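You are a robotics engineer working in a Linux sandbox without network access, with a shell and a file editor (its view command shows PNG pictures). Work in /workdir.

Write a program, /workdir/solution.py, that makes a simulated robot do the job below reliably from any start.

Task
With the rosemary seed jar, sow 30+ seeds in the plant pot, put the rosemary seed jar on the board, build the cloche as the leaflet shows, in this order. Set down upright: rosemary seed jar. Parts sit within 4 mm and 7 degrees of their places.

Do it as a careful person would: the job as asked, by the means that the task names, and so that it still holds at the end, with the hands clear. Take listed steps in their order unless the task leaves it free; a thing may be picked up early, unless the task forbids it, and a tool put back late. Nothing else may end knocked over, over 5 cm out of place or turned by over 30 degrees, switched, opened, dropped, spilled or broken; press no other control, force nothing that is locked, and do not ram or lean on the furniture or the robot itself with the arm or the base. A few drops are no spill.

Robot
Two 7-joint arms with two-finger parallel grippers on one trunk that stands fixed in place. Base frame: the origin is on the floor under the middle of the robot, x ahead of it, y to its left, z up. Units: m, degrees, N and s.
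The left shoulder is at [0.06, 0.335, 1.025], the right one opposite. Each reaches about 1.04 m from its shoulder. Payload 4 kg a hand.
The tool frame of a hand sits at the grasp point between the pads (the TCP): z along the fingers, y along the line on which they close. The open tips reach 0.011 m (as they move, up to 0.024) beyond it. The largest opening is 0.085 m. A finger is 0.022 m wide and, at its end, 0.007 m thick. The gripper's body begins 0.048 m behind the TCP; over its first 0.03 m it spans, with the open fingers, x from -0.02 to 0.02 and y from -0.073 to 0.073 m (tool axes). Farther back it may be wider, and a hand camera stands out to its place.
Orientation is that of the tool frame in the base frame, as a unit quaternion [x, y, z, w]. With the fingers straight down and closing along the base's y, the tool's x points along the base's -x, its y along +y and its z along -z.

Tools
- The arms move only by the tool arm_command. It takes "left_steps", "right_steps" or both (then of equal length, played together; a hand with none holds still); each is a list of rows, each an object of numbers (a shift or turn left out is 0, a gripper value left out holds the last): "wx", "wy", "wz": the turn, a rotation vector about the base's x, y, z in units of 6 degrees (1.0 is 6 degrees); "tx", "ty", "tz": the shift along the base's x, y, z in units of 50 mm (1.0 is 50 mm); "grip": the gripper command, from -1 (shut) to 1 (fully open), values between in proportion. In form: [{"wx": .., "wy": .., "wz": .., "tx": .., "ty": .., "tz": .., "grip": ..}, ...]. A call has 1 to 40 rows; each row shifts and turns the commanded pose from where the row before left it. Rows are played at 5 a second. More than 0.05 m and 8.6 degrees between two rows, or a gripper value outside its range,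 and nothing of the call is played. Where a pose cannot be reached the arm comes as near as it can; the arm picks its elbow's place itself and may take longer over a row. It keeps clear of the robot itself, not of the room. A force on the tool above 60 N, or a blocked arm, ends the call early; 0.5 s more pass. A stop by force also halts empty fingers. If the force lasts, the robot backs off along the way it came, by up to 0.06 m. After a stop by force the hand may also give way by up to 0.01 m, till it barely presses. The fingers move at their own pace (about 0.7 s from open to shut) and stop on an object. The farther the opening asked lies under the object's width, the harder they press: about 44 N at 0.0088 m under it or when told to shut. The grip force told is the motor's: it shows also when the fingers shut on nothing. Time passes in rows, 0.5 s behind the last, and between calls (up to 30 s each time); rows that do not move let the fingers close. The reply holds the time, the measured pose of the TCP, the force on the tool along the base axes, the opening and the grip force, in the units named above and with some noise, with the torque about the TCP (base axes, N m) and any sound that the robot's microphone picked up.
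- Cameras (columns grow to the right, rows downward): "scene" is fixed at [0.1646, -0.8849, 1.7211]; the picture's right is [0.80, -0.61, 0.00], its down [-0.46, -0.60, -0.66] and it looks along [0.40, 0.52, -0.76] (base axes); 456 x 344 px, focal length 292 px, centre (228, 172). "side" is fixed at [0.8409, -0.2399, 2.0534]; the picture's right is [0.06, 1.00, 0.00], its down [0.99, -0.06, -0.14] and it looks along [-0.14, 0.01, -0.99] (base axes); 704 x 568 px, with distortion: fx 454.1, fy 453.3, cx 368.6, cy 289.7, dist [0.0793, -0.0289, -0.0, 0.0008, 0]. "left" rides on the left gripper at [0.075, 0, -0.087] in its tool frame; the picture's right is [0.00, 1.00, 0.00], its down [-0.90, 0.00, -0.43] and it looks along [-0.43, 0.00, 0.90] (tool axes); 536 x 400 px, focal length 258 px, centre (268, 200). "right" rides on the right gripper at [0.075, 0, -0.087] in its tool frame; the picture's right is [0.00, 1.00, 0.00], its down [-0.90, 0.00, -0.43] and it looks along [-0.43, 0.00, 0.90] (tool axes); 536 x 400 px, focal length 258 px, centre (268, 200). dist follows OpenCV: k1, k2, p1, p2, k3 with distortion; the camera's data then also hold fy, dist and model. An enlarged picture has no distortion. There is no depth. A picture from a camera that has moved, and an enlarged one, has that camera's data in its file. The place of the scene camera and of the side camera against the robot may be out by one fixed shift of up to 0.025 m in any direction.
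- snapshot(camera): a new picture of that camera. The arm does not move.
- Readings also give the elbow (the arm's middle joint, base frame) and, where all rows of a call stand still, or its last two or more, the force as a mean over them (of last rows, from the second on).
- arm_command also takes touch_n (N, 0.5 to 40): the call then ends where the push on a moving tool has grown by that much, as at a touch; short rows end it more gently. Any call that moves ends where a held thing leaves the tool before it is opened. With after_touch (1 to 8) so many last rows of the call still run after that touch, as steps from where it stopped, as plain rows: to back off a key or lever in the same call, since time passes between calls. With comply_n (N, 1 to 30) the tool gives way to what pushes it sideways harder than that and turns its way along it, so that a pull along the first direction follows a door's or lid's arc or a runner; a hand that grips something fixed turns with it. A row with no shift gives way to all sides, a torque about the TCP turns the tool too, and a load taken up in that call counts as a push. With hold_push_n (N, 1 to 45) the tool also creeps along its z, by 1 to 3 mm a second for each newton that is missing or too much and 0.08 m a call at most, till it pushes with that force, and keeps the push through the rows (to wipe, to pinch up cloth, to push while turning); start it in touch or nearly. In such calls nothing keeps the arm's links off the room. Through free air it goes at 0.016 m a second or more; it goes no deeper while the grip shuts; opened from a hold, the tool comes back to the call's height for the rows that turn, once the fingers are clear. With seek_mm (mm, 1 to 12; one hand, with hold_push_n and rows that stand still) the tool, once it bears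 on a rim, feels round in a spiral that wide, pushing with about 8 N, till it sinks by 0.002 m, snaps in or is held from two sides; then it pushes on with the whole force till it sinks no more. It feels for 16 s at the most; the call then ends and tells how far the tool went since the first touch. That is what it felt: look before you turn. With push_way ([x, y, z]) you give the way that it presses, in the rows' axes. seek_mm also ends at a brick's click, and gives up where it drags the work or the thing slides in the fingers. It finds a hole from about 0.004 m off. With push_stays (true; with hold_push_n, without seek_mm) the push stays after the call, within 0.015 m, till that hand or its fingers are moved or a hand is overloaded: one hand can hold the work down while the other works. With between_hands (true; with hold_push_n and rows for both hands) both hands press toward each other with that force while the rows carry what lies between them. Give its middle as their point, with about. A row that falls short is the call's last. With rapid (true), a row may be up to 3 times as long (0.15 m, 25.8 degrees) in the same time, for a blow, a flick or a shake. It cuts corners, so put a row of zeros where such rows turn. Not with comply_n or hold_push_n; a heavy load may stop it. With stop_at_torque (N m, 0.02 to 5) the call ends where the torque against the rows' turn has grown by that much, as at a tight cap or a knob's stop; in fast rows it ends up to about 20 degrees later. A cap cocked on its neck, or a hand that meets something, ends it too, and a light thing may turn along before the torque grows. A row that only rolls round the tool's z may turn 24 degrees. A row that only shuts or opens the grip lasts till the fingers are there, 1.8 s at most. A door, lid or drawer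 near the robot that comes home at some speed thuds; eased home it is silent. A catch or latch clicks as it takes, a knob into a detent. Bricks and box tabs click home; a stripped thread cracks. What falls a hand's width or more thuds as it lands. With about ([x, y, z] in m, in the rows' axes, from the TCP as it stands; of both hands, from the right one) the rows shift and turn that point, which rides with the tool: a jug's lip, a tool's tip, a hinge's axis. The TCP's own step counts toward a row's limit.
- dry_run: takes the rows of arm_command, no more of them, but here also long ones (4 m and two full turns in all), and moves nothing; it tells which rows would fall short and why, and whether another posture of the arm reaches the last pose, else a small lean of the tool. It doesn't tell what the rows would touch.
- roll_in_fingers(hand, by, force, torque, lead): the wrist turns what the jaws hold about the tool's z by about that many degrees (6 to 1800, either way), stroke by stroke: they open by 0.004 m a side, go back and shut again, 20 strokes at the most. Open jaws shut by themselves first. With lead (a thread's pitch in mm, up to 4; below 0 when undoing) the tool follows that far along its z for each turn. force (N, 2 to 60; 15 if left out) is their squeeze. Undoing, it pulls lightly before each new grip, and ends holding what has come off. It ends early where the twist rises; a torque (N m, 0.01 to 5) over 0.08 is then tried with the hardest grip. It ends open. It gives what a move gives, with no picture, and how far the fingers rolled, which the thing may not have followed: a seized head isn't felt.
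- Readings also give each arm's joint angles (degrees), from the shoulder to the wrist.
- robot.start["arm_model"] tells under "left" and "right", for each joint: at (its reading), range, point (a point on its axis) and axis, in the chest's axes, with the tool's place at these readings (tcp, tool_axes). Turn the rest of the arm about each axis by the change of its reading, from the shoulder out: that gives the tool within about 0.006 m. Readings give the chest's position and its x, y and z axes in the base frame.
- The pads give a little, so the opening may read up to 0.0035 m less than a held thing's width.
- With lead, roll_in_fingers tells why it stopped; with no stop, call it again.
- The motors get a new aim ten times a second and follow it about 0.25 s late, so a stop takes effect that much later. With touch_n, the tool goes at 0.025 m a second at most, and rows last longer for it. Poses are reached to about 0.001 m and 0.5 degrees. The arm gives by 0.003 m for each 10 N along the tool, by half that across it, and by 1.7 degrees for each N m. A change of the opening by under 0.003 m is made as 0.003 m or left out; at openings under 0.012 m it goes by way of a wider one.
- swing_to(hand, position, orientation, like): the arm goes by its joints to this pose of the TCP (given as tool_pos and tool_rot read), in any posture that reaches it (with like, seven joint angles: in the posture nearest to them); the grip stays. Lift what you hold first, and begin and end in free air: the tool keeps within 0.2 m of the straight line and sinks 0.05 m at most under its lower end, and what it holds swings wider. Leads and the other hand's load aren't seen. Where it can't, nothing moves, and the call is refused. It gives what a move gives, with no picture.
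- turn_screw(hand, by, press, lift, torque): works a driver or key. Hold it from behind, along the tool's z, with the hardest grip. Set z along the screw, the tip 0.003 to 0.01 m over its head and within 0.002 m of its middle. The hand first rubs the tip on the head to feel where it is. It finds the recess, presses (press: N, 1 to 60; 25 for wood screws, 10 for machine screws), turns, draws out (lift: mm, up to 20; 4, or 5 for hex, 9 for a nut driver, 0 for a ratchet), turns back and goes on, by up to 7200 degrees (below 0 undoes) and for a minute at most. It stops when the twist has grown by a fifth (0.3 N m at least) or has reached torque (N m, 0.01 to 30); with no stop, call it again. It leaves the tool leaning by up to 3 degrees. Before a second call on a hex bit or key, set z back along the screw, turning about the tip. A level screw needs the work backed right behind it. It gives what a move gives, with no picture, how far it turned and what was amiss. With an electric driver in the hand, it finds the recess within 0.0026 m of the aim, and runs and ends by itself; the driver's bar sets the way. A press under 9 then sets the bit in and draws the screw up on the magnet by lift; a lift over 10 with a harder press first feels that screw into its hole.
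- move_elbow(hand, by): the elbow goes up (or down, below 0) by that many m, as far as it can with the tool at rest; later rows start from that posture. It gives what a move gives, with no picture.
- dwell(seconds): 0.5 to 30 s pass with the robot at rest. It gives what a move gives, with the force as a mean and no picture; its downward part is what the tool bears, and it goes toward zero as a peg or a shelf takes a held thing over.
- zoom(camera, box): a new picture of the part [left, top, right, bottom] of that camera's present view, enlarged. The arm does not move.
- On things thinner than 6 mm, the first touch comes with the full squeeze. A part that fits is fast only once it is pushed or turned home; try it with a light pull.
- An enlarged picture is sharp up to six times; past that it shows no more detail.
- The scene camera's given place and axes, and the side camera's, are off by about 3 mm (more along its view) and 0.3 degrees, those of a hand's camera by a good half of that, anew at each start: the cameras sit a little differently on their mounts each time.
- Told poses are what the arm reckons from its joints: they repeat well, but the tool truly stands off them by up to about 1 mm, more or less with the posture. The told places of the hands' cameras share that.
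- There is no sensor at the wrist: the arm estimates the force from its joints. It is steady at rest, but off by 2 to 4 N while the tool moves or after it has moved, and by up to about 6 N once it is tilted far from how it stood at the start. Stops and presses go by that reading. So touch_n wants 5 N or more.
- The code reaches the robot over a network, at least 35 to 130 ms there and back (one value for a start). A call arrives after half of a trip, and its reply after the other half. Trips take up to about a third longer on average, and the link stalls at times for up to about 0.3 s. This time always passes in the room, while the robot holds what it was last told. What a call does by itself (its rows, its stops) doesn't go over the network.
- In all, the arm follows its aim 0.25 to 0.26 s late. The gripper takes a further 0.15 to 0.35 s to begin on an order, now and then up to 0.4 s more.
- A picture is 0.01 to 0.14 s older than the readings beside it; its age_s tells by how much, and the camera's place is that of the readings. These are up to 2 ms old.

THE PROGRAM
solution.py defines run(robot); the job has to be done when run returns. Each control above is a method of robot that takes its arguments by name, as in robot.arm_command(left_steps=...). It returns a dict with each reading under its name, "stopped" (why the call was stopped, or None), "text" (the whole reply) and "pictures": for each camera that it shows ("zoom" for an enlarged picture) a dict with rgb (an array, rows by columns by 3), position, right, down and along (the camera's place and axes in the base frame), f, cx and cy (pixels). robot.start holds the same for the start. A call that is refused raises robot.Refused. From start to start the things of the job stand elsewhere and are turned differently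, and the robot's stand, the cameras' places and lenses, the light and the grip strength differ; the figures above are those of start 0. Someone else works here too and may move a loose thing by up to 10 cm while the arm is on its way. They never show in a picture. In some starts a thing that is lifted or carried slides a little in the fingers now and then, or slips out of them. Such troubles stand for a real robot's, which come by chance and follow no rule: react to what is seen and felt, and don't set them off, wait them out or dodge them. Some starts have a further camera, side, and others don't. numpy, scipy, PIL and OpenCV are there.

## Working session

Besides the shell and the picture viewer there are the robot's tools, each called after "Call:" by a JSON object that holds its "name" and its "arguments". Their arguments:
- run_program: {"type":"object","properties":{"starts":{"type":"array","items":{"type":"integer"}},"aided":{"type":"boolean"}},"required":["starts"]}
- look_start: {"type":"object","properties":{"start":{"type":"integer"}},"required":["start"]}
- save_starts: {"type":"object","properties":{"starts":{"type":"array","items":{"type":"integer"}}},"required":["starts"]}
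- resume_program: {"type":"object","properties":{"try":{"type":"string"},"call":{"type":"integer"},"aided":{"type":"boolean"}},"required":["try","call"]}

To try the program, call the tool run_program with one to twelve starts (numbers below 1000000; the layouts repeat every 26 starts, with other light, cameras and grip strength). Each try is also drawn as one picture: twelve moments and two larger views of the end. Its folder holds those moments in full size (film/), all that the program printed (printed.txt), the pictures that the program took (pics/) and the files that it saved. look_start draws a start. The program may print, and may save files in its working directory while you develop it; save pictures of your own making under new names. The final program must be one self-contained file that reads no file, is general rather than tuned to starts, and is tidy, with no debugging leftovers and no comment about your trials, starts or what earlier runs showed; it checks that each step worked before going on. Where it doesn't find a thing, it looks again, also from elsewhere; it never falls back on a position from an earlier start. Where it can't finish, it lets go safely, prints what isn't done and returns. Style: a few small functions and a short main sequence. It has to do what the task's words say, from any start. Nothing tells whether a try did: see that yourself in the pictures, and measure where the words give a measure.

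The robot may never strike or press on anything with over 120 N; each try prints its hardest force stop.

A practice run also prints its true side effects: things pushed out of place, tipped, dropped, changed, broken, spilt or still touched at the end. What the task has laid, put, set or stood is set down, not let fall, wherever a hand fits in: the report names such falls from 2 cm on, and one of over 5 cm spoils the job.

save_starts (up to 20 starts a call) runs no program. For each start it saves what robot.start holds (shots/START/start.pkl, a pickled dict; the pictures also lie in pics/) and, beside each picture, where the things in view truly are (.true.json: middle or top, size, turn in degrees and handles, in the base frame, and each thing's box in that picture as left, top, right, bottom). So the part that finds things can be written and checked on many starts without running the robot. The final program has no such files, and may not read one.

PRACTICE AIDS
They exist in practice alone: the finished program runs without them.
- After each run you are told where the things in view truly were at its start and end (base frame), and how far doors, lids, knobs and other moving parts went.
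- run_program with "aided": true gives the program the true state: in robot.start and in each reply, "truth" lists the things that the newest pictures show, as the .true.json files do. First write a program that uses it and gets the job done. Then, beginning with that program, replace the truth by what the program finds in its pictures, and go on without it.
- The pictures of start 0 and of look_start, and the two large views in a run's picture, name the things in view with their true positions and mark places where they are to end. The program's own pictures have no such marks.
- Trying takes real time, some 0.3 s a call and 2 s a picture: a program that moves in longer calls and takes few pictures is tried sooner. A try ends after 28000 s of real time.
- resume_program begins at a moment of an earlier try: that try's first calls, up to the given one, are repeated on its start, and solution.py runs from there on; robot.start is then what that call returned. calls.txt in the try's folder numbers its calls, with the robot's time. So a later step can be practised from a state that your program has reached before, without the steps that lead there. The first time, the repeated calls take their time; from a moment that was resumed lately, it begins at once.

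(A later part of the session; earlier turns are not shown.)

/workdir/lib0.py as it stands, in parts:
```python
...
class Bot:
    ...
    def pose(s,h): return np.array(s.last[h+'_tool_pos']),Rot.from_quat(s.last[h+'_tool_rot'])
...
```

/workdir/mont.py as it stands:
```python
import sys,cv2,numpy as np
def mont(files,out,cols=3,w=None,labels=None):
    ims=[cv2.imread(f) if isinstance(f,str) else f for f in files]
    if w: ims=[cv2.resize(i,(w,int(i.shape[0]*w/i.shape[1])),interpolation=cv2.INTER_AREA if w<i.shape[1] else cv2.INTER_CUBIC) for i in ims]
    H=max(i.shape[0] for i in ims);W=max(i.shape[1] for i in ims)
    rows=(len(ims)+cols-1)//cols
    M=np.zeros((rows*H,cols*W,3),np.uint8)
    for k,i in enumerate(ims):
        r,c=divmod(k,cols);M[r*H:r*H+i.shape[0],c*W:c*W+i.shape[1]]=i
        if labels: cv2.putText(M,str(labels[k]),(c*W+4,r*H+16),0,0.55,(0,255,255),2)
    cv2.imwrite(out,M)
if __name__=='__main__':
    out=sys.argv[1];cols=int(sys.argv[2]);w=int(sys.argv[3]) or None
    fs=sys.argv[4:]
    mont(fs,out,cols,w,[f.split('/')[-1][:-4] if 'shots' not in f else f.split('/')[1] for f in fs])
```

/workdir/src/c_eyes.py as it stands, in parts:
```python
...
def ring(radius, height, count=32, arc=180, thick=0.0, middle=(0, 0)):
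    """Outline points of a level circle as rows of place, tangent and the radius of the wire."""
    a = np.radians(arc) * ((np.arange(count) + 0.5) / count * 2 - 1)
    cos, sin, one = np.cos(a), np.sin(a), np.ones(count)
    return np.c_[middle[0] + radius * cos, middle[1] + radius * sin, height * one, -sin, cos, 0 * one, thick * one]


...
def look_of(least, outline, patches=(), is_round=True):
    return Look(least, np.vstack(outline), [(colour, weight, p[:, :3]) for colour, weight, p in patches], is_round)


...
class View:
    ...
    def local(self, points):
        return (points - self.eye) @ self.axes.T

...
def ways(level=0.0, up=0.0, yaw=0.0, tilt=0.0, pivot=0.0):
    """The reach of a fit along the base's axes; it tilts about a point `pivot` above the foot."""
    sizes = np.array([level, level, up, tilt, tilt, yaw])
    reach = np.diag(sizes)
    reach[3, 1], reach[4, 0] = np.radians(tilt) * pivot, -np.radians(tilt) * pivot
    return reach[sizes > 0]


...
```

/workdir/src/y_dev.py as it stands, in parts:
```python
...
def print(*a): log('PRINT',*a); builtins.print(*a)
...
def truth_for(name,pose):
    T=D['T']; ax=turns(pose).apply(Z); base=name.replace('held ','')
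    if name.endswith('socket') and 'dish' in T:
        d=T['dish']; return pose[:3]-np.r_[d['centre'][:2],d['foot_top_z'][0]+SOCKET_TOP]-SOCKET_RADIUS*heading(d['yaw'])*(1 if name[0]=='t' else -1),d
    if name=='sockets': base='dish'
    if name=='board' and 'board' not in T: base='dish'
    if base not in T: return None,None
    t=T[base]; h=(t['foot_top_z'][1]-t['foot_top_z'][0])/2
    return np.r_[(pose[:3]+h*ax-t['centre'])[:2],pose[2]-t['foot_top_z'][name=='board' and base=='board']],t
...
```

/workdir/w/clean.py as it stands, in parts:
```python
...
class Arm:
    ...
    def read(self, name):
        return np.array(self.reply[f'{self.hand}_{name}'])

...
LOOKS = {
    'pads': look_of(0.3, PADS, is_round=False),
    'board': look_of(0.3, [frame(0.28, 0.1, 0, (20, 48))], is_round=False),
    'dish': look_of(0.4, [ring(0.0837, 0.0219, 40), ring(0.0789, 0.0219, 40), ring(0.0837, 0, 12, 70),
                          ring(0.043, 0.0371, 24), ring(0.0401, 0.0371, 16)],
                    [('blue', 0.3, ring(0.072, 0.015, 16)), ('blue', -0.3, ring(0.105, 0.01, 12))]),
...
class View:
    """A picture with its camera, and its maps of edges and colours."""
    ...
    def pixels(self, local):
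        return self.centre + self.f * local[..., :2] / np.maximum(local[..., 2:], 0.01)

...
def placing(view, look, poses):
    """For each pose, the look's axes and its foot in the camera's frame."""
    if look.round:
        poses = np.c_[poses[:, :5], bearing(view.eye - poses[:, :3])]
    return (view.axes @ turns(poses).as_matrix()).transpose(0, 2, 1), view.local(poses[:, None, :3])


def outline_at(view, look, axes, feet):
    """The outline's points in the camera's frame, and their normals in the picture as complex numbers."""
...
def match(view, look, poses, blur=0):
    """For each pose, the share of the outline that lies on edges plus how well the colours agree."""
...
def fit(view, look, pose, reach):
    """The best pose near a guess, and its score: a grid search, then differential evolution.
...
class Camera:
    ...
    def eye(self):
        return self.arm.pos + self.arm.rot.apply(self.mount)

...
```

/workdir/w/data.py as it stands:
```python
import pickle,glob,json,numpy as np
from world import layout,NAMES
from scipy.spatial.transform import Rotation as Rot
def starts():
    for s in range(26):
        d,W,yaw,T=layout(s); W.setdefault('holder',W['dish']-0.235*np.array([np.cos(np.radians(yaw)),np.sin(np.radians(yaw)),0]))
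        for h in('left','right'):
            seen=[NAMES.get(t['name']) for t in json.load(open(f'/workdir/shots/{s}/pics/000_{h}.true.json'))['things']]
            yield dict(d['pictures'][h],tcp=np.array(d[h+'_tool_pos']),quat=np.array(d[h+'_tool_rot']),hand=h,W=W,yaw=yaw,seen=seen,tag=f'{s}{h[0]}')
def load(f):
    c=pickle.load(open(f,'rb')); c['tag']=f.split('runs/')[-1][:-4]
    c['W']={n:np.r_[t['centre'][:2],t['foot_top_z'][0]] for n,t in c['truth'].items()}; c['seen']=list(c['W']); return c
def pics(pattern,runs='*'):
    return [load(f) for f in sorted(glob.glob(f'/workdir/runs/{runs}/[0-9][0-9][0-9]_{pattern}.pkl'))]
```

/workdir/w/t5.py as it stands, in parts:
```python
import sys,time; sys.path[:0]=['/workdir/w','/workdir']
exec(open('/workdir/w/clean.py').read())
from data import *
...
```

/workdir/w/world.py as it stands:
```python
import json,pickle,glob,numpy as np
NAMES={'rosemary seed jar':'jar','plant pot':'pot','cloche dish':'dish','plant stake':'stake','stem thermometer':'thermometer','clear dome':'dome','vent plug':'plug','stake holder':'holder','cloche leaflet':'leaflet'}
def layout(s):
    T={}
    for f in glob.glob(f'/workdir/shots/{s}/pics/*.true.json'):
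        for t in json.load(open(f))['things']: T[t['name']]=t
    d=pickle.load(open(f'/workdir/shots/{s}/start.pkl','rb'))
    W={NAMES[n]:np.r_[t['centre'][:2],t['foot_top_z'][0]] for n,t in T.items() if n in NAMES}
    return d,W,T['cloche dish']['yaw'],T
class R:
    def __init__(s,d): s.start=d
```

```bash
cd /workdir && cut -c1-150 runs/019_start0/log.txt | head -135
```

```text
   18 c4 begin ('left', 'y0 l36', ['l0', 'r0', 'r1'])
   18 c9   see 002_dish 0.99(0.77) d [0.4 -0.3 2.3] err [0.4 -0.3 2.3] 
   18 c10   see 003_sockets 0.61(0.61) d [-0.0 -0.4 0.0] err [0.4 -0.6 2.3] dyaw 0.3 
   18 c11   see 004_board 0.75(0.75) d [0.8 0.7 0.0] err [1.3 0.4 0.0] dyaw 0.2 
   18 c12   see 005_thermometer 1.07(0.57) d [2.6 1.2 0.0] err [3.6 1.2 1.0] 
   18 c13   see 006_holder 0.54(0.54) d [-5.5 -5.1 2.0]  
   18 c14   see 007_dome 0.98(0.68) d [-1.4 0.5 0.0] err [0.6 -0.5 0.0] 
   18 c15   see 008_plug 0.85(0.56) d [-0.8 -0.2 2.5] err [0.2 -0.2 2.5] 
   18 c16   see 009_jar 0.96(0.74) d [1.3 -0.2 -0.8] err [0.3 -1.2 2.2] 
   18 c17   see 010_pot 1.03(0.53) d [4.0 -1.5 -5.0] err [4.0 -1.5 -5.0] 
   53 c19 begin ('right', 'y0 l70', ['l10', 'r1', 'l1'])
   54 c21   see 011_jar 0.98(0.70) d [-0.8 1.3 -0.7] err [-0.6 0.1 1.5] 
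   57 c23   see 012_jar 0.85(0.62) d [1.2 -1.4 -1.5] err [0.6 -1.3 0.0] 
   59 c25   see 013_jar 0.90(0.69) d [-0.4 0.4 -0.0] err [0.2 -0.9 0.0] 
   60 c27   see 014_jar 0.91(0.68) d [-0.2 -0.0 0.8] err [0.1 -0.9 0.8] 
   62 c29   see 015_jar 0.90(0.69) d [0.1 0.3 0.2] err [0.2 -0.7 1.0] 
   67 c34   see 016_jar 0.92(0.66) d [0.0 0.1 -0.4] err [0.1 -1.2 0.5] tilt 0.2/0 w 38.3
   74 c37   see 017_jar 0.90(0.62) d [-0.2 0.1 -0.2] err [0.3 -1.4 0.1] tilt 0.3/0 w 38.3
   81 c43   see 018_pot 1.07(0.65) d [0.2 1.2 -1.7] err [4.2 -0.3 -6.7] 
   81 c44   see 019_pot 0.92(0.42) d [5.2 -7.8 -1.1] err [9.2 -9.3 -6.1] 
  101 c57   see 020_jar 0.88(0.60) d [1.0 0.4 3.8] err [0.2 -0.7 -0.1] tilt 1.0/1 w 38.3
  107 c61   see 021_jar 0.88(0.59) d [-0.6 -1.2 -3.6] err [0.3 -1.3 1.1] tilt 2.4/2 w 38.3
  107 c61 bring_over ('y-24 l69', ['r93', 'r1'])
  114 c66   see 022_jar 0.84(0.59) d [0.0 1.4 0.3] err [0.7 -1.1 0.8] tilt 1.4/1 w 38.3
  118 c69 stop: stopped in row 7 (right hand): the force on the tool changed F [-1.7, 1.4, 0.1] w 0.0383 []
  118 c69 lower (True, 'foot 0.8088 aim 0.8020', [-1.7, 1.4, 0.1])
  122 c72   see 023_jar 0.88(0.65) d [0.5 -0.6 -0.5] err [0.7 -1.2 -0.5] 
  122 c72 sits ('jar', True)
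  143 c75 begin ('left', 'y0 l36', ['l0', 'r0', 'r1'])
  143 c76   see 024_pot 1.02(0.52) d [-2.4 -0.2 -1.5] err [1.7 -1.7 -6.5] 
  143 c77 count_seeds 138
  149 c78 begin ('left', 'y-12 l70', ['l12', 'r13'])
  150 c80   see 025_pot 1.05(0.55) d [1.1 -1.0 -3.8] err [2.8 -2.7 -10.3] 
  153 c82   see 026_pot 0.96(0.46) d [0.6 0.5 5.6] err [3.3 -2.2 -4.7] 
  154 c84   see 027_pot 1.04(0.54) d [-6.4 1.9 4.0] err [-3.0 -0.3 -0.7] 
  156 c86   see 028_pot 1.04(0.54) d [0.8 -0.0 0.1] err [-2.2 -0.3 -0.5] 
  158 c88   see 029_pot 1.07(0.57) d [0.5 0.3 0.4] err [-1.8 -0.1 -0.2] 
  162 c93   see 030_held-pot 0.59(0.59) d [6.0 -2.1 -3.3] err [1.1 -1.0 -3.4] tilt 2.8/0 w 77.2
  170 c97   see 031_held-pot 0.59(0.59) d [0.3 0.4 -0.2] err [2.0 -0.9 -0.3] tilt 0.6/3 w 77.2
  170 c97 bring_over ('y0 l67', ['l8'])
  175 c102   see 032_held-pot 0.60(0.60) d [-0.0 -0.2 0.1] err [1.8 -0.9 -1.4] tilt 0.2/3 w 77.2
  175 c103   NOT 033_dish 0.13(0.13) d [5.6 -1.6 1.2] err [6.0 -1.9 3.5] 
  175 c104   see 034_dish 0.58(0.45) d [0.7 -0.2 -1.2] err [1.1 -0.5 1.2] 
  183 c109 lower (False, 'foot 0.8346 aim 0.8343', [0.6, 1.2, -1.0])
  186 c112   see 035_pot 1.07(0.57) d [-4.6 -0.4 -1.8] err [-2.2 -0.7 0.5] 
  186 c112 sits ('pot', True)
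  204 c115 begin ('right', 'y-2 l35', ['l9', 'rinf', 'l3', 'r0', 'l1'])
  207 c118   see 036_holder 0.62(0.62) d [-0.3 1.9 -3.5] err [0.7 0.4 -1.5] dyaw -0.1 
  209 c120   see 037_holder 0.62(0.62) d [0.0 -0.8 0.4] err [0.7 -0.3 -1.2] dyaw 0.0 
  210 c122   see 038_holder 0.61(0.61) d [0.1 -0.2 -0.1] err [0.8 -0.5 -1.2] dyaw -0.1 
  212 c124   see 039_holder 0.61(0.61) d [0.3 0.4 -0.7] err [1.0 -0.1 -1.9] dyaw -0.0 
  218 c129   see 040_held-stake 1.04(0.87) d [1.3 -0.2 0.0] err [1.1 -0.1 -1.5] dyaw 0.1 tilt 0.7/0 w 3.3
  223 c133   see 041_held-stake 1.21(0.91) d [0.3 0.2 0.0] err [0.8 0.2 -1.9] dyaw 0.0 tilt 0.3/1 w 3.3
  223 c133 bring_over ('y-2 l34', ['r0'])
  227 c136   see 042_held-stake 1.16(0.86) d [0.2 0.0 0.0] err [2.0 0.2 -1.3] dyaw 0.0 tilt 0.3/1 w 3.3
  227 c137   see 043_stake-socket 0.54(0.54) d [-1.5 0.3 0.0] err [-1.4 0.0 2.3] dyaw 0.0 
  233 c142 stop: stopped in row 8 (right hand): the force on the tool changed F [0.3, 1.1, 1.7] w 0.0033 []
  233 c142 lower (True, 'foot 0.8353 aim 0.8263', [0.3, 1.1, 1.7])
  234 c144   see 044_held-stake 1.16(0.86) d [-3.8 0.1 0.0] err [-1.2 0.1 2.7] dyaw 0.2 tilt 2.0/1 w 3.3
  234 c145   see 045_stake-socket 0.44(0.44) d [-2.1 0.3 0.0] err [-2.0 0.0 2.3] dyaw 0.1 
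  239 c148 lower (False, 'foot 0.8272 aim 0.8263', [1.9, 0.5, 0.7])
  242 c151   see 046_stake 0.51(0.51) d [-4.4 3.2 0.0] err [-4.2 2.4 2.3] dyaw 1.5 
  242 c151 sits ('stake', True)
  256 c154 begin ('left', 'y0 l35', ['l322', 'rinf', 'l0', 'r0', 'r0'])
  260 c157   see 047_thermometer 0.84(0.43) d [-0.7 0.1 0.0] err [2.9 1.3 -0.9] 
  261 c159   see 048_thermometer 0.87(0.45) d [-0.5 0.2 0.0] err [2.4 1.5 -0.9] 
  263 c161   see 049_thermometer 0.81(0.39) d [0.2 -0.3 0.0] err [2.6 1.2 -0.9] 
  264 c163   see 050_thermometer 0.79(0.38) d [-0.4 0.2 0.0] err [2.2 1.4 -0.9] 
  270 c168   see 051_held-thermometer 0.71(0.71) d [-7.6 -0.9 3.4] err [-2.0 -0.8 2.3] tilt 4.0/3 w 13.9
  277 c172   see 052_held-thermometer 0.67(0.67) d [2.7 -1.3 -3.6] err [-0.8 -0.6 -3.1] tilt 2.0/2 w 13.9
  277 c172 bring_over ('y-21 l39', ['l0'])
  283 c177   see 053_held-thermometer 0.68(0.68) d [-0.0 0.5 0.1] err [-1.0 -0.2 -2.1] tilt 2.4/3 w 13.9
  283 c178   see 054_thermometer-socket 0.60(0.60) d [-3.1 -0.4 0.0] err [-2.4 0.4 2.3] 
  289 c183 lower (False, 'foot 0.8259 aim 0.8263', [-0.1, -0.7, -0.5])
  293 c186   see 055_thermometer 0.53(0.20) d [-13.3 -3.1 0.0] err [-10.7 0.1 3.3] 
  293 c186 sits ('thermometer', False)
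  310 c189 begin ('right', 'y0 l36', ['l0', 'r0', 'l1'])
  310 c190   see 056_thermometer 0.75(0.43) d [-9.9 -2.4 0.0] err [-7.2 0.9 3.3] 
  310 c190 sits ('thermometer', True)
  315 c191 begin ('right', 'y24 l20', ['linf', 'r0'])
  318 c194   see 057_dome 0.95(0.65) d [-0.9 -0.1 0.2] err [-0.3 -0.6 0.2] 
  319 c196   see 058_dome 0.95(0.65) d [0.2 -0.2 -0.2] err [-0.1 -0.8 0.1] 
  321 c198   see 059_dome 0.91(0.64) d [-0.3 -0.1 -0.1] err [-0.3 -0.9 -0.1] 
  322 c200   see 060_dome 0.87(0.61) d [0.1 0.0 -0.1] err [-0.2 -0.8 -0.2] 
  327 c205   see 061_dome 0.67(0.49) d [-0.3 0.5 0.1] err [-0.5 -0.0 -0.4] tilt 0.2/0 w 37.6
  334 c209   see 062_dome 0.59(0.46) d [-0.2 0.9 0.5] err [-1.1 -0.7 0.6] tilt 0.6/0 w 37.6
  334 c209 bring_over ('y49 l21', ['r0'])
  334 c210   NOT 063_dish 0.27(0.27) d [-1.0 -0.2 -0.7] err [-0.6 0.5 1.7] 
  334 c210 PRINT Setback: the dish is not where it was.
  334 c211   see 064_dome 0.62(0.47) d [0.1 -0.1 -0.1] err [-1.0 -0.6 0.4] tilt 0.5/0 w 37.6
  341 c215   see 065_dome 0.63(0.46) d [0.9 -1.1 -0.3] err [-0.5 -1.0 0.0] tilt 0.2/0 w 37.6
  349 c220 stop: stopped in row 20 (right hand): the force on the tool change F [1.2, 0.3, 2.1] w 0.0376 []
  349 c220 lower (True, 'foot 0.8080 aim 0.8048', [1.2, 0.3, 2.1])
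  358 c224 begin ('right', 'y0 l36', ['l0', 'r0'])
  358 c229   see 067_dish 0.65(0.47) d [-0.5 0.1 -0.5] err [-0.5 1.1 1.8] 
  358 c230   NOT 068_sockets 0.23(0.23) d [-0.1 -0.5 0.0] err [-0.6 0.6 1.8] dyaw 0.1 
  358 c231   see 069_dome 0.99(0.69) d [-0.2 1.0 0.7] err [-2.2 1.0 0.6] 
  366 c232 begin ('right', 'y0 l36', ['l0', 'r0'])
  366 c237   see 071_dish 0.72(0.51) d [0.8 0.6 -0.8] err [0.8 1.6 1.0] 
  366 c238   see 072_sockets 0.29(0.29) d [-0.1 -0.6 0.0] err [0.7 1.0 1.0] dyaw -0.1 
  376 c239 begin ('right', 'y36 l20', ['linf', 'r0'])
  378 c242   see 073_dome 0.95(0.65) d [0.9 -2.0 -0.4] err [-1.2 -1.1 0.2] 
  380 c244   see 074_dome 0.93(0.63) d [0.1 0.1 -0.3] err [-1.1 -1.0 -0.1] 
  381 c246   see 075_dome 0.89(0.62) d [-0.1 -0.1 0.2] err [-1.3 -1.1 0.1] 
  383 c248   see 076_dome 0.85(0.59) d [0.9 0.5 -1.2] err [-0.4 -0.6 -1.0] 
  388 c253   see 077_dome 0.63(0.48) d [-1.0 2.6 0.2] err [-0.1 0.8 -0.5] tilt 0.8/0 w 37.3
  395 c257   see 078_dome 0.60(0.45) d [1.2 -0.1 0.1] err [-0.0 1.6 1.1] tilt 0.9/1 w 37.3
  395 c257 bring_over ('y46 l20', ['r0'])
  395 c258   NOT 079_dish 0.30(0.30) d [-1.3 -1.2 -0.2] err [-0.5 0.4 0.8] 
  395 c258 PRINT Setback: the dish is not where it was.
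  395 c259   see 080_dome 0.62(0.47) d [-1.4 -2.7 0.8] err [-1.1 -0.3 1.9] tilt 0.6/1 w 37.3
  401 c263   see 081_dome 0.62(0.47) d [1.4 -0.2 -0.3] err [-0.2 -0.7 -0.1] tilt 0.5/0 w 37.3
  410 c268 stop: stopped in row 20 (right hand): the force on the tool change F [0.9, -0.2, 1.5] w 0.0373 []
  410 c268 lower (True, 'foot 0.8075 aim 0.8040', [0.9, -0.2, 1.5])
  418 c272 begin ('right', 'y0 l36', ['l0', 'r0'])
  418 c277   see 083_dish 0.67(0.49) d [-0.3 0.1 0.9] err [-0.3 1.1 1.9] 
  418 c278   see 084_sockets 0.26(0.26) d [-0.2 -0.3 0.0] err [-0.4 0.8 1.9] dyaw 0.1 
  418 c279   see 085_dome 0.98(0.68) d [0.8 1.2 0.8] err [-1.2 1.2 0.3] 
  428 c280 begin ('right', 'y36 l20', ['linf', 'r0'])
  430 c283   see 086_dome 0.92(0.62) d [0.7 -1.7 -0.4] err [-0.5 -0.4 -0.0] 
  431 c285   see 087_dome 0.91(0.61) d [0.6 0.3 -0.3] err [0.1 -0.1 -0.4] 
  433 c287   see 088_dome 0.88(0.60) d [-0.5 -0.4 0.5] err [-0.4 -0.5 0.1] 
  434 c289   see 089_dome 0.84(0.58) d [1.0 0.7 -1.0] err [0.6 0.1 -1.0] 
  440 c294   see 090_dome 0.64(0.50) d [-1.6 1.5 0.3] err [-0.9 1.3 -0.9] tilt 0.8/0 w 38.0
  446 c298   see 091_dome 0.62(0.47) d [0.7 -2.8 0.7] err [-0.7 -1.3 1.6] tilt 0.7/1 w 38.0
  446 c298 bring_over ('y46 l20', ['r0'])
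  446 c299   NOT 092_dish 0.28(0.28) d [-0.2 -0.8 -1.0] err [-0.5 0.3 0.9] 
  446 c299 PRINT Setback: the dish is not where it was.
  446 c300   see 093_dome 0.65(0.47) d [-0.1 -0.2 0.1] err [-0.8 -1.5 1.7] tilt 0.7/1 w 38.0
  453 c304   see 094_dome 0.65(0.50) d [1.0 -0.2 -0.8] err [-0.4 -0.3 0.3] tilt 0.7/0 w 38.0
  460 c309 lower (False, 'foot 0.8072 aim 0.8040', [0.1, 0.5, 5.3])
  469 c313 begin ('right', 'y0 l36', ['l0', 'r0'])
  469 c318   see 096_dish 0.67(0.48) d [-0.6 0.3 0.1] err [-0.6 1.3 2.0] 
  469 c319   NOT 097_sockets 0.24(0.24) d [-0.2 -0.2 0.0] err [-0.8 1.0 2.0] dyaw 0.2 
  469 c320   see 098_dome 0.98(0.68) d [-2.4 -1.0 1.2] err [-1.4 1.0 0.4] 
```

```bash
cd /workdir && cut -c1-150 runs/019_start21/log.txt | head -85
```

```text
   17 c4 begin ('left', 'y0 l36', ['l0', 'r0', 'r0'])
   17 c9   see 002_dish 1.02(0.81) d [2.2 -1.0 0.8] err [1.2 2.0 0.8] 
   17 c10   see 003_sockets 0.73(0.73) d [0.1 -0.2 0.0] err [1.2 1.9 0.8] dyaw 0.4 
   17 c11   see 004_board 0.78(0.78) d [0.3 0.1 0.0] err [1.5 2.2 0.0] dyaw 0.4 
   17 c12   see 005_thermometer 0.75(0.48) d [-0.5 -0.9 0.0] err [4.5 -2.9 1.0] 
   17 c13   see 006_holder 0.72(0.72) d [-4.7 7.2 -1.2]  
   17 c14   see 007_dome 0.89(0.59) d [-0.8 1.7 -0.2] err [1.2 1.7 -0.2] 
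   17 c15   see 008_plug 0.94(0.64) d [0.7 0.6 7.0] err [0.7 2.6 7.0] 
   17 c16   see 009_jar 0.87(0.75) d [-0.1 0.5 -1.9] err [0.9 1.5 1.1] 
   17 c17   see 010_pot 1.05(0.55) d [-4.2 -0.5 4.2] err [-2.2 1.5 4.2] 
   42 c18 begin ('left', 'y-24 l70', ['l10', 'r53'])
   42 c20   see 011_jar 0.96(0.71) d [0.2 0.1 0.0] err [1.2 1.7 1.1] 
   45 c22   see 012_jar 0.83(0.63) d [0.3 -0.3 -1.4] err [1.4 1.4 -0.3] 
   47 c24   see 013_jar 0.88(0.65) d [0.5 -0.0 0.2] err [2.0 1.4 -0.1] 
   48 c26   see 014_jar 0.90(0.66) d [-0.3 0.2 -0.0] err [1.7 1.5 -0.1] 
   50 c28   see 015_jar 0.87(0.64) d [-0.5 -0.2 0.2] err [1.2 1.3 0.1] 
   55 c33   see 016_jar 0.89(0.64) d [0.2 -0.2 -0.0] err [0.9 1.0 0.3] tilt 0.1/0 w 39.2
   64 c36 MOVED dome [12.0 -35.0 0.0] yaw -20.0 tilt 0
   64 c36   see 017_jar 0.89(0.60) d [1.2 -0.2 -0.3] err [2.1 0.8 0.3] tilt 1.1/0 w 39.2
   70 c42   see 018_pot 1.15(0.77) d [1.1 -0.7 0.1] err [-1.1 0.8 4.3] 
   70 c43   see 019_pot 0.89(0.41) d [-3.4 -3.8 -1.6] err [-5.6 -2.3 2.6] 
   92 c56 MOVED dome [-1.0 14.0 0.0] yaw 0.0 tilt 0
   92 c56   see 020_jar 0.89(0.60) d [-1.5 -0.1 0.2] err [2.0 0.2 0.3] tilt 0.7/0 w 39.2
   98 c60   see 021_jar 0.92(0.64) d [0.4 0.2 0.2] err [2.0 0.6 0.5] tilt 0.6/1 w 39.2
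   98 c60 bring_over ('y-24 l70', ['l552', 'l9'])
  106 c65   see 022_jar 0.90(0.62) d [-0.1 0.2 -0.1] err [2.3 0.0 0.9] tilt 0.4/0 w 39.2
  112 c70 stop: stopped in row 7 (left hand): the force on the tool changed  F [0.0, -0.5, 1.7] w 0.0392 []
  112 c70 lower (True, 'foot 0.8085 aim 0.8020', [0.0, -0.5, 1.7])
  116 c73   see 023_jar 0.93(0.66) d [-0.2 0.4 0.4] err [2.3 1.0 0.4] 
  116 c73 sits ('jar', True)
  131 c76 begin ('right', 'y0 l36', ['l0', 'r0', 'l1'])
  131 c77   see 024_pot 1.02(0.52) d [2.8 0.6 -4.0] err [0.6 2.1 0.2] 
  131 c78 count_seeds 291
  136 c79 begin ('right', 'y-24 l70', ['l7', 'r5'])
  136 c81   see 025_pot 1.07(0.57) d [1.4 -2.5 -3.6] err [2.0 -0.4 -3.4] 
  140 c83   see 026_pot 1.07(0.57) d [-5.6 1.9 5.8] err [-3.6 1.5 2.4] 
  141 c85   see 027_pot 1.03(0.53) d [0.6 -0.3 -0.4] err [-3.0 1.2 2.0] 
  143 c87   see 028_pot 1.05(0.55) d [1.1 -0.4 -0.0] err [-1.9 0.8 2.0] 
  144 c89   see 029_pot 1.13(0.63) d [0.1 -0.1 -0.2] err [-1.8 0.6 1.8] 
  150 c94   see 030_held-pot 0.54(0.54) d [6.6 -2.5 -3.2] err [2.4 -1.1 -1.4] tilt 3.1/0 w 77.2
  156 c98   see 031_held-pot 0.55(0.55) d [3.1 -2.4 -4.3] err [6.1 -2.9 -2.6] tilt 1.0/3 w 77.2
  156 c98 bring_over ('y-24 l67', ['r7'])
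  159 c103   see 032_held-pot 0.51(0.51) d [0.3 -0.3 0.2] err [6.1 -3.1 -3.6] tilt 0.3/2 w 77.2
  159 c104   NOT 033_dish 0.11(0.09) d [-1.4 -4.2 0.2] err [-0.2 -2.1 1.0] 
  159 c105   NOT 034_dish 0.38(0.38) d [0.7 1.6 0.3] err [1.8 3.7 1.1] 
  166 c110 stop: stopped in row 12 (right hand): the force on the tool change F [2.8, 1.9, -3.6] w 0.0772 []
  166 c110 lower (True, 'foot 0.8352 aim 0.8328', [2.8, 1.9, -3.6])
  170 c113   see 035_pot 0.60(0.10) d [8.3 -10.4 6.3] err [9.5 -8.4 21.1] 
  170 c113 sits ('pot', False)
  175 c115 begin ('right', 'y0 l36', ['l0', 'r0'])
  175 c116   see 036_pot 0.82(0.32) d [3.7 -5.2 -0.1] err [4.8 -3.2 14.8] 
  175 c116 sits ('pot', False)
  179 c117 begin ('right', 'y0 l36', ['l0', 'r0'])
  179 c118   see 037_pot 0.82(0.38) d [4.9 -5.8 -5.2] err [6.0 -3.7 9.6] 
  179 c118 sits ('pot', False)
  179 c118 PRINT The pot does not sit in its place.
  182 c119 begin ('right', 'y0 l36', ['l0', 'r0'])
  182 c124   see 039_dish 0.62(0.46) d [0.1 -0.7 0.0] err [-0.9 1.3 0.8] 
  182 c125   see 040_sockets 0.63(0.63) d [0.1 -0.1 0.0] err [-0.7 1.2 0.8] dyaw 0.1 
  182 c126   see 041_pot 0.83(0.33) d [-0.1 1.5 0.8] err [6.9 -3.5 10.3] 
  203 c128 begin ('left', 'y36 l70', ['l12', 'r13', 'r1'])
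  204 c130   see 042_pot 0.82(0.32) d [0.3 -0.1 1.9] err [7.2 -3.6 12.3] 
  207 c132   see 043_pot 0.64(0.14) d [10.9 -0.5 3.4] err [18.1 -4.1 15.7] 
  209 c134   see 044_pot 0.66(0.16) d [0.1 3.0 4.9] err [18.2 -1.1 20.6] 
  210 c136 MOVED pot [4.0 -1.0 1.0] yaw -9.0 tilt 19
  210 c136   see 045_pot 0.68(0.18) d [0.6 -0.3 -1.8] err [14.8 -0.4 17.8] 
  212 c138 MOVED pot [12.0 2.0 -1.0] yaw -18.0 tilt 11
  212 c138 MOVED dish [14.0 0.0 0.0] yaw -3.0 tilt 0
  212 c138   see 046_pot 0.86(0.36) d [-1.7 0.6 -4.5] err [1.1 -1.9 5.3] 
  217 c143   see 047_held-pot 0.46(0.46) d [2.9 8.8 0.9] err [1.5 1.7 5.5] tilt 7.0/8 w 77.2
  220 c147   see 048_held-pot 0.58(0.58) d [0.9 2.0 1.8] err [1.7 1.9 0.0] tilt 2.5/1 w 77.2
  220 c147 bring_over ('y34 l65', ['l4'])
  224 c152   see 049_held-pot 0.56(0.56) d [-0.2 -0.2 -0.0] err [1.9 1.7 1.8] tilt 0.2/3 w 77.2
  224 c153   NOT 050_dish 0.17(0.15) d [4.2 -5.3 1.1] err [-11.7 -4.0 1.9] 
  224 c154   see 051_dish 0.45(0.29) d [12.0 -5.4 4.0] err [-3.9 -4.1 4.8] 
  228 c156 stop: stopped in row 8 (left hand): the held thing left the tool;  F [2.9, 1.1, 3.7] w 0.0776 []
  228 c156 lower (True, 'foot 0.8406 aim 0.8328', [2.9, 1.1, 3.7])
  231 c159   NOT 052_pot 0.28(0.23) d [12.0 -2.2 7.0] err [-20.9 -0.9 37.8] 
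  231 c159 sits ('pot', False)
  237 c161 begin ('left', 'y0 l36', ['l0', 'r0'])
  237 c162   NOT 053_pot 0.38(0.23) d [-4.1 6.6 -1.6] err [-36.9 7.9 29.2] 
  237 c162 sits ('pot', False)
  239 c163 begin ('left', 'y0 l36', ['l0', 'r0'])
  239 c164   NOT 054_pot 0.60(0.26) d [-6.6 11.6 3.8] err [-39.4 12.9 34.7] 
  239 c164 sits ('pot', False)
```

```bash
cd /workdir/w && cat > eye.py <<'E'
import sys,time,glob,pickle; sys.path[:0]=['/workdir/w','/workdir']
exec(open('/workdir/w/clean.py').read())
from mont import mont
np.set_printoptions(linewidth=200,suppress=True,precision=2)
def recs(pattern,runs='*',rgb=True):
    out=[]
    for f in sorted(glob.glob(f'/workdir/runs/{runs}/[0-9][0-9][0-9]_{pattern}.pkl')):
        c=pickle.load(open(f,'rb'))
        if 'eye' not in c: continue
        c['tag']=f.split('runs/')[-1][:-4].replace('start','s')
        if rgb: c['rgb']=cv2.imread(f[:-4]+'.png')[:,:,::-1]
        out.append(c)
    return out
def view(c): return View(c,c['eye'])
def foot(c,n):
    t=c['truth'][n]; return np.r_[t['centre'][:2],t['foot_top_z'][0],0,0,t['yaw']]
def px(view,look,pose): return view.pixels(outline_at(view,look,*placing(view,look,np.array([pose],float)))[0])[0]
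def over(view,look,pose,size=400,margin=1.15,gamma=0.7,label=None):
    u=px(view,look,pose); H,W=view.rgb.shape[:2]; v=np.clip(u,0,[W,H]); m=(v.min(0)+v.max(0))/2; r=max(12,(v.max(0)-v.min(0)).max()/2*margin); k=size/(2*r)
    M=np.array([[k,0,size/2-k*m[0]],[0,k,size/2-k*m[1]]])
    im=cv2.warpAffine((255*(view.rgb[:,:,::-1]/255)**gamma).astype(np.uint8),M,(size,size),flags=cv2.INTER_CUBIC)
    for p in (u-m)*k+size/2: cv2.circle(im,(int(p[0]*4),int(p[1]*4)),5,(255,0,255),-1,cv2.LINE_AA,2)
    if label: cv2.putText(im,label,(3,14),0,0.45,(0,255,255),1)
    return im
def sc(v,look,q):
    r=match(v,look._replace(patches=[]),np.array([q],float)); return float(r[0][0] if isinstance(r,tuple) else r[0])
def tune(make,p0,items,reach,rounds=3,span=0.0015):
    p=np.array(p0,float)
    for r in range(rounds):
        if reach is not None:
            for it in items: it[1]=fit(it[0],make(*p),it[2] if len(it)>2 else it[1],reach)[0]
        for k in range(len(p)):
            ds=np.linspace(-span,span,31)
            s=[np.mean([sc(it[0],make(*(p+d*np.eye(len(p))[k])),it[1]) for it in items]) for d in ds]
            p[k]+=ds[np.argmax(s)]
        print((p*1000).round(2),round(max(s),3))
    return p
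E
cat > t6.py <<'E'
from eye import *
C=[c for c in recs('*pot','019*') if 'pot' in c['truth'] and c['truth']['pot']['tilt']==0]
S=[C[i] for i in (0,3,4,5,8,9)]
mont([over(view(c),LOOKS['pot'],foot(c,'pot'),600,label=c['tag']) for c in S],'m.png',3)
E
python t6.py
```

```text
(no output)
```

View /workdir/w/m.png

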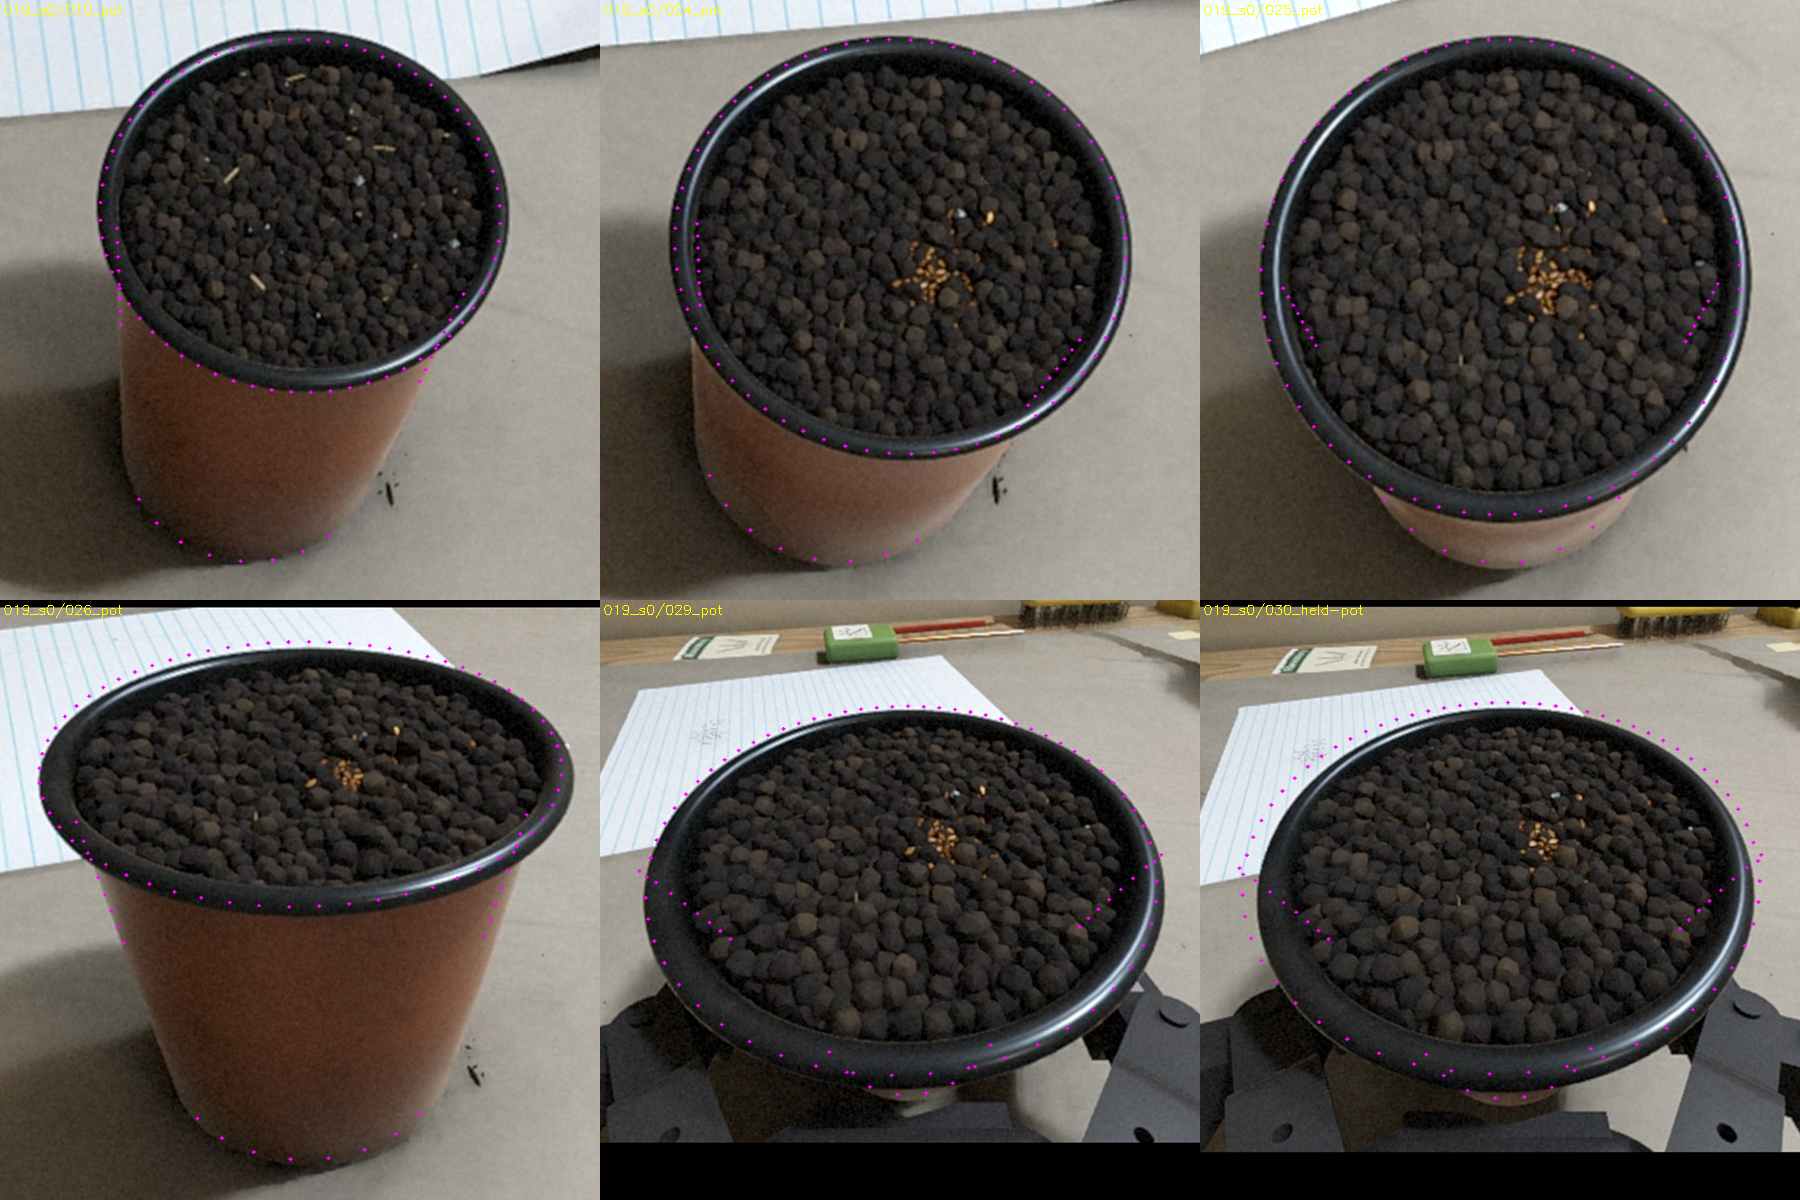

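```bash
cd /workdir/w && cat > t6.py <<'E'
from eye import *
from data import pics
C=[c for c in recs('*pot','019*') if 'pot' in c['truth'] and c['truth']['pot']['tilt']==0]
def rim(R,h,t): return look_of(0,[ring(R,h,64,thick=t)])
V=[(view(c),foot(c,'pot')) for c in C]
print(len(V))
sh=np.array([(x,y,z,0,0,0) for x in np.arange(-2.4,2.5,.4) for y in np.arange(-2,2.1,.4) for z in(-.8,0,.8)])*1e-3
res=[]
for R in np.arange(0.0455,0.0481,0.0005):
  for h in np.arange(0.079,0.0831,0.001):
    for t in np.arange(0.002,0.0041,0.0005):
        if 0.0488<R+t<0.0512:
            res.append((np.mean([match(v,rim(R,h,t),q+sh,1).max() for v,q in V]),R,h,t))
res.sort(reverse=True); print(np.array(res[:8])*[1,1e3,1e3,1e3])
_,R,h,t=res[0]
it=[[v,q,q] for v,q in V]
p=tune(rim,[R,h,t],it,ways(0.003,0.001),span=0.0004)
for (v,q,q0),c in zip(it,C):
    q5,s=fit(v,rim(*p),q0,ways(0.007,0.008,tilt=8,pivot=0.082)); q3,s3=fit(v,rim(*p),q0,ways(0.012,0.007))
    print(c['tag'],'%.2f'%np.linalg.norm(q0[:3]+0.08*Z-v.eye),(q3-q0)[:3]*1000,'%.2f'%s3,(q5-q0)[:5]*[1e3,1e3,1e3,1,1],'%.2f'%s)
E
python t6.py
```

```text
21
[[ 0.69 47.5  82.    2.  ]
 [ 0.69 47.   81.    2.  ]
 [ 0.69 47.5  81.    2.  ]
 [ 0.69 48.   81.    2.  ]
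 [ 0.69 47.   82.    2.  ]
 [ 0.68 47.   81.    2.5 ]
 [ 0.68 46.5  81.    2.5 ]
 [ 0.68 48.   80.    2.  ]]
[47.53 81.97  2.  ] 0.695
[47.55 81.95  2.  ] 0.699
[47.58 81.92  1.97] 0.702
019_s0/010_pot 0.70 [-0.45 -0.25  2.64] 0.88 [ 3.39  2.37 -3.57  2.07  0.57] 0.69
019_s0/018_pot 0.14 [-0.36 -0.5   0.4 ] 0.55 [ 2.56 -0.02 -7.02  0.79  2.11] 0.57
019_s0/019_pot 1.05 [-0.24  2.17  3.01] 0.54 [ 0.74  0.26 -0.5   1.05  1.33] 0.48
019_s0/024_pot 0.61 [-0.35  0.02  0.48] 0.87 [-1.47  2.88 -1.96  1.93  1.28] 0.68
019_s0/025_pot 0.41 [-0.17 -1.04 -0.01] 0.85 [-1.62  5.19 -4.5   4.14  1.58] 0.69
019_s0/026_pot 0.18 [-0.14 -1.12 -0.91] 0.83 [ 3.19 -1.49 -2.22 -0.84  0.37] 0.71
019_s0/027_pot 0.14 [-0.49 -0.74 -1.54] 0.83 [-1.11 -0.6  -1.39  0.1   0.3 ] 0.88
019_s0/028_pot 0.11 [-0.21 -0.71 -1.3 ] 0.82 [ 2.47 -0.33 -2.63 -0.43 -0.4 ] 0.72
019_s0/029_pot 0.08 [ 0.04 -0.52 -0.75] 0.76 [-0.41 -0.21 -0.67  0.27  0.28] 0.80
019_s0/030_held-pot 0.08 [ 4.46 -3.68 -6.21] 0.61 [ 4.87 -1.99 -4.13 -0.89 -2.89] 0.81
019_s0/035_pot 0.16 [ 0.57 -0.64 -0.83] 0.84 [-0.16 -0.42 -0.57  0.2   0.32] 0.87
019_s21/010_pot 0.67 [0.88 2.02 1.48] 0.85 [ 0.26 -1.11 -3.37 -1.48  2.14] 0.71
019_s21/018_pot 0.16 [1.09 0.41 1.62] 0.50 [ 5.03 -1.04 -7.01 -0.03  1.28] 0.55
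019_s21/019_pot 0.91 [-0.32  1.21 -0.89] 0.58 [-4.2  -1.61  1.68  0.26  0.51] 0.59
019_s21/024_pot 0.59 [-1.47  1.64  1.94] 0.85 [-4.98  1.5  -4.59  0.99  4.29] 0.65
019_s21/025_pot 0.41 [-0.24  1.28  2.38] 0.85 [-1.46  3.35 -5.62  3.5   2.92] 0.69
019_s21/026_pot 0.19 [-0.34 -0.06  1.06] 0.79 [ 1.25 -0.39  0.51  0.9   1.07] 0.72
019_s21/027_pot 0.16 [-0.12 -0.06  0.73] 0.78 [0.93 0.09 0.38 1.32 1.07] 0.72
019_s21/028_pot 0.12 [ 0.04 -0.16  1.  ] 0.79 [ 3.8  -0.39 -0.86 -0.46 -0.7 ] 0.70
019_s21/029_pot 0.09 [-0.28 -0.06  1.09] 0.76 [ 2.52 -2.15 -2.81  0.42  1.1 ] 0.77
019_s21/030_held-pot 0.09 [ 5.32 -4.4  -4.48] 0.64 [ 9.16 -4.74 -6.25 -0.7  -1.8 ] 0.76
```

```bash
cd /workdir/w && cat > t7.py <<'E'
from eye import *
C=[c for c in recs('held-pot','019*') if c['truth']['pot']['tilt']==0]
def rim(Rx,Ry,h,t):
    r=ring(1,h,64,thick=t); r[:,[0,3]]*=Rx; r[:,[1,4]]*=Ry; r[:,3:6]/=np.linalg.norm(r[:,3:6],axis=1,keepdims=True); return look_of(0,[r],is_round=False)
it=[]
for c in C:
    q=foot(c,'pot'); q[5]=c['guess'][5]; it.append([view(c),q,q])
p=tune(rim,[0.0452,0.0476,0.082,0.002],it,ways(0.001,0.001),span=0.002,rounds=4)
for i in it: print((i[1]-i[2])*1000)
LOOKS['held pot']=rim(*p); LOOKS['pot']=look_of(0,[ring(0.0476,0.0819,64,thick=0.002)])
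def fit2(view,look,pose,reach,B=0.4,cap=8,rate=0.78,gens=20,E=40,N=400,F=0.6,noise=0.3,grid=20000):
    size = np.radians(np.linalg.norm(look.outline[:, :3], axis=1).max())
    spans, step = np.linalg.norm(reach * [1, 1, 1, size, size, size], axis=1), 0.001
    while np.prod(2 * np.ceil(spans / step) + 1) > grid: step *= 1.2
    counts = np.ceil(spans / step)
    tries = np.array(list(itertools.product(*[np.arange(-n, n + 1) / n for n in counts])))
    blur, random = B * step * view.f / max(0.1, view.local(pose[:3])[2]), np.random.default_rng(0)
    for shrink in rate ** np.arange(gens):
        scores = match(view, look, pose + tries @ reach, int(min(cap,blur) * shrink))
        order = np.argsort(0.02 * (tries ** 2).sum(1) - scores)
        elite = tries[order[:E]]
        a, b, c = random.choice(elite, (3, N))
        tries = np.vstack([elite, a + F * (b - c) + noise * shrink * random.normal(size=a.shape) / counts]).clip(-1, 1)
    return pose + elite[0] @ reach, scores[order[0]]
C=[c for c in recs('*','019*') if c['name']!='whole' and c['held']][::2]
T=[(view(c),LOOKS[c['name']],c['guess'],c['reach']) for c in C]
T+=[(view(c),LOOKS['pot'],foot(c,'pot'),ways(0.007,0.008,tilt=8,pivot=0.082)) for c in recs('pot','019_start0')[:7]]
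print(len(T))
R={}
for k in [{},dict(B=0.2,cap=4),dict(B=0.2,cap=3,F=0.5,noise=0.5),dict(B=0.2,cap=3,rate=0.85,gens=30),dict(B=0.2,cap=3,rate=0.85,gens=30,E=80,N=800),dict(B=0.1,cap=2,rate=0.85,gens=30,E=80,N=800),dict(B=0.2,cap=3,rate=0.88,gens=30,E=30,N=800,F=0.7)]:
    t=time.process_time(); R[str(k)]=np.array([fit2(*a,**k)[1] for a in T]); print(k,R[str(k)].mean().round(3),'%.2fs'%((time.process_time()-t)/len(T)),flush=True)
best=np.max(list(R.values()),0)
for k,r in R.items(): print((best-r>0.02).sum(),(best-r).max().round(2))
E
python t7.py
```

```text
[45.07 47.6  82.    2.  ] 0.635
[45.07 47.6  81.87  2.  ] 0.656
[44.93 47.6  81.87  2.  ] 0.699
[44.8  47.6  81.87  2.  ] 0.734
[-0.44 -0.69 -1.    0.    0.    0.  ]
[ 0.59 -0.41  1.    0.    0.    0.  ]
28
{} 0.733 0.28s
{'B': 0.2, 'cap': 4} 0.762 0.24s
{'B': 0.2, 'cap': 3, 'F': 0.5, 'noise': 0.5} 0.757 0.24s
{'B': 0.2, 'cap': 3, 'rate': 0.85, 'gens': 30} 0.759 0.29s
{'B': 0.2, 'cap': 3, 'rate': 0.85, 'gens': 30, 'E': 80, 'N': 800} 0.768 0.42s
{'B': 0.1, 'cap': 2, 'rate': 0.85, 'gens': 30, 'E': 80, 'N': 800} 0.769 0.42s
{'B': 0.2, 'cap': 3, 'rate': 0.88, 'gens': 30, 'E': 30, 'N': 800, 'F': 0.7} 0.762 0.40s
6 0.2
2 0.17
3 0.18
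2 0.17
0 0.02
0 0.0
2 0.17
```

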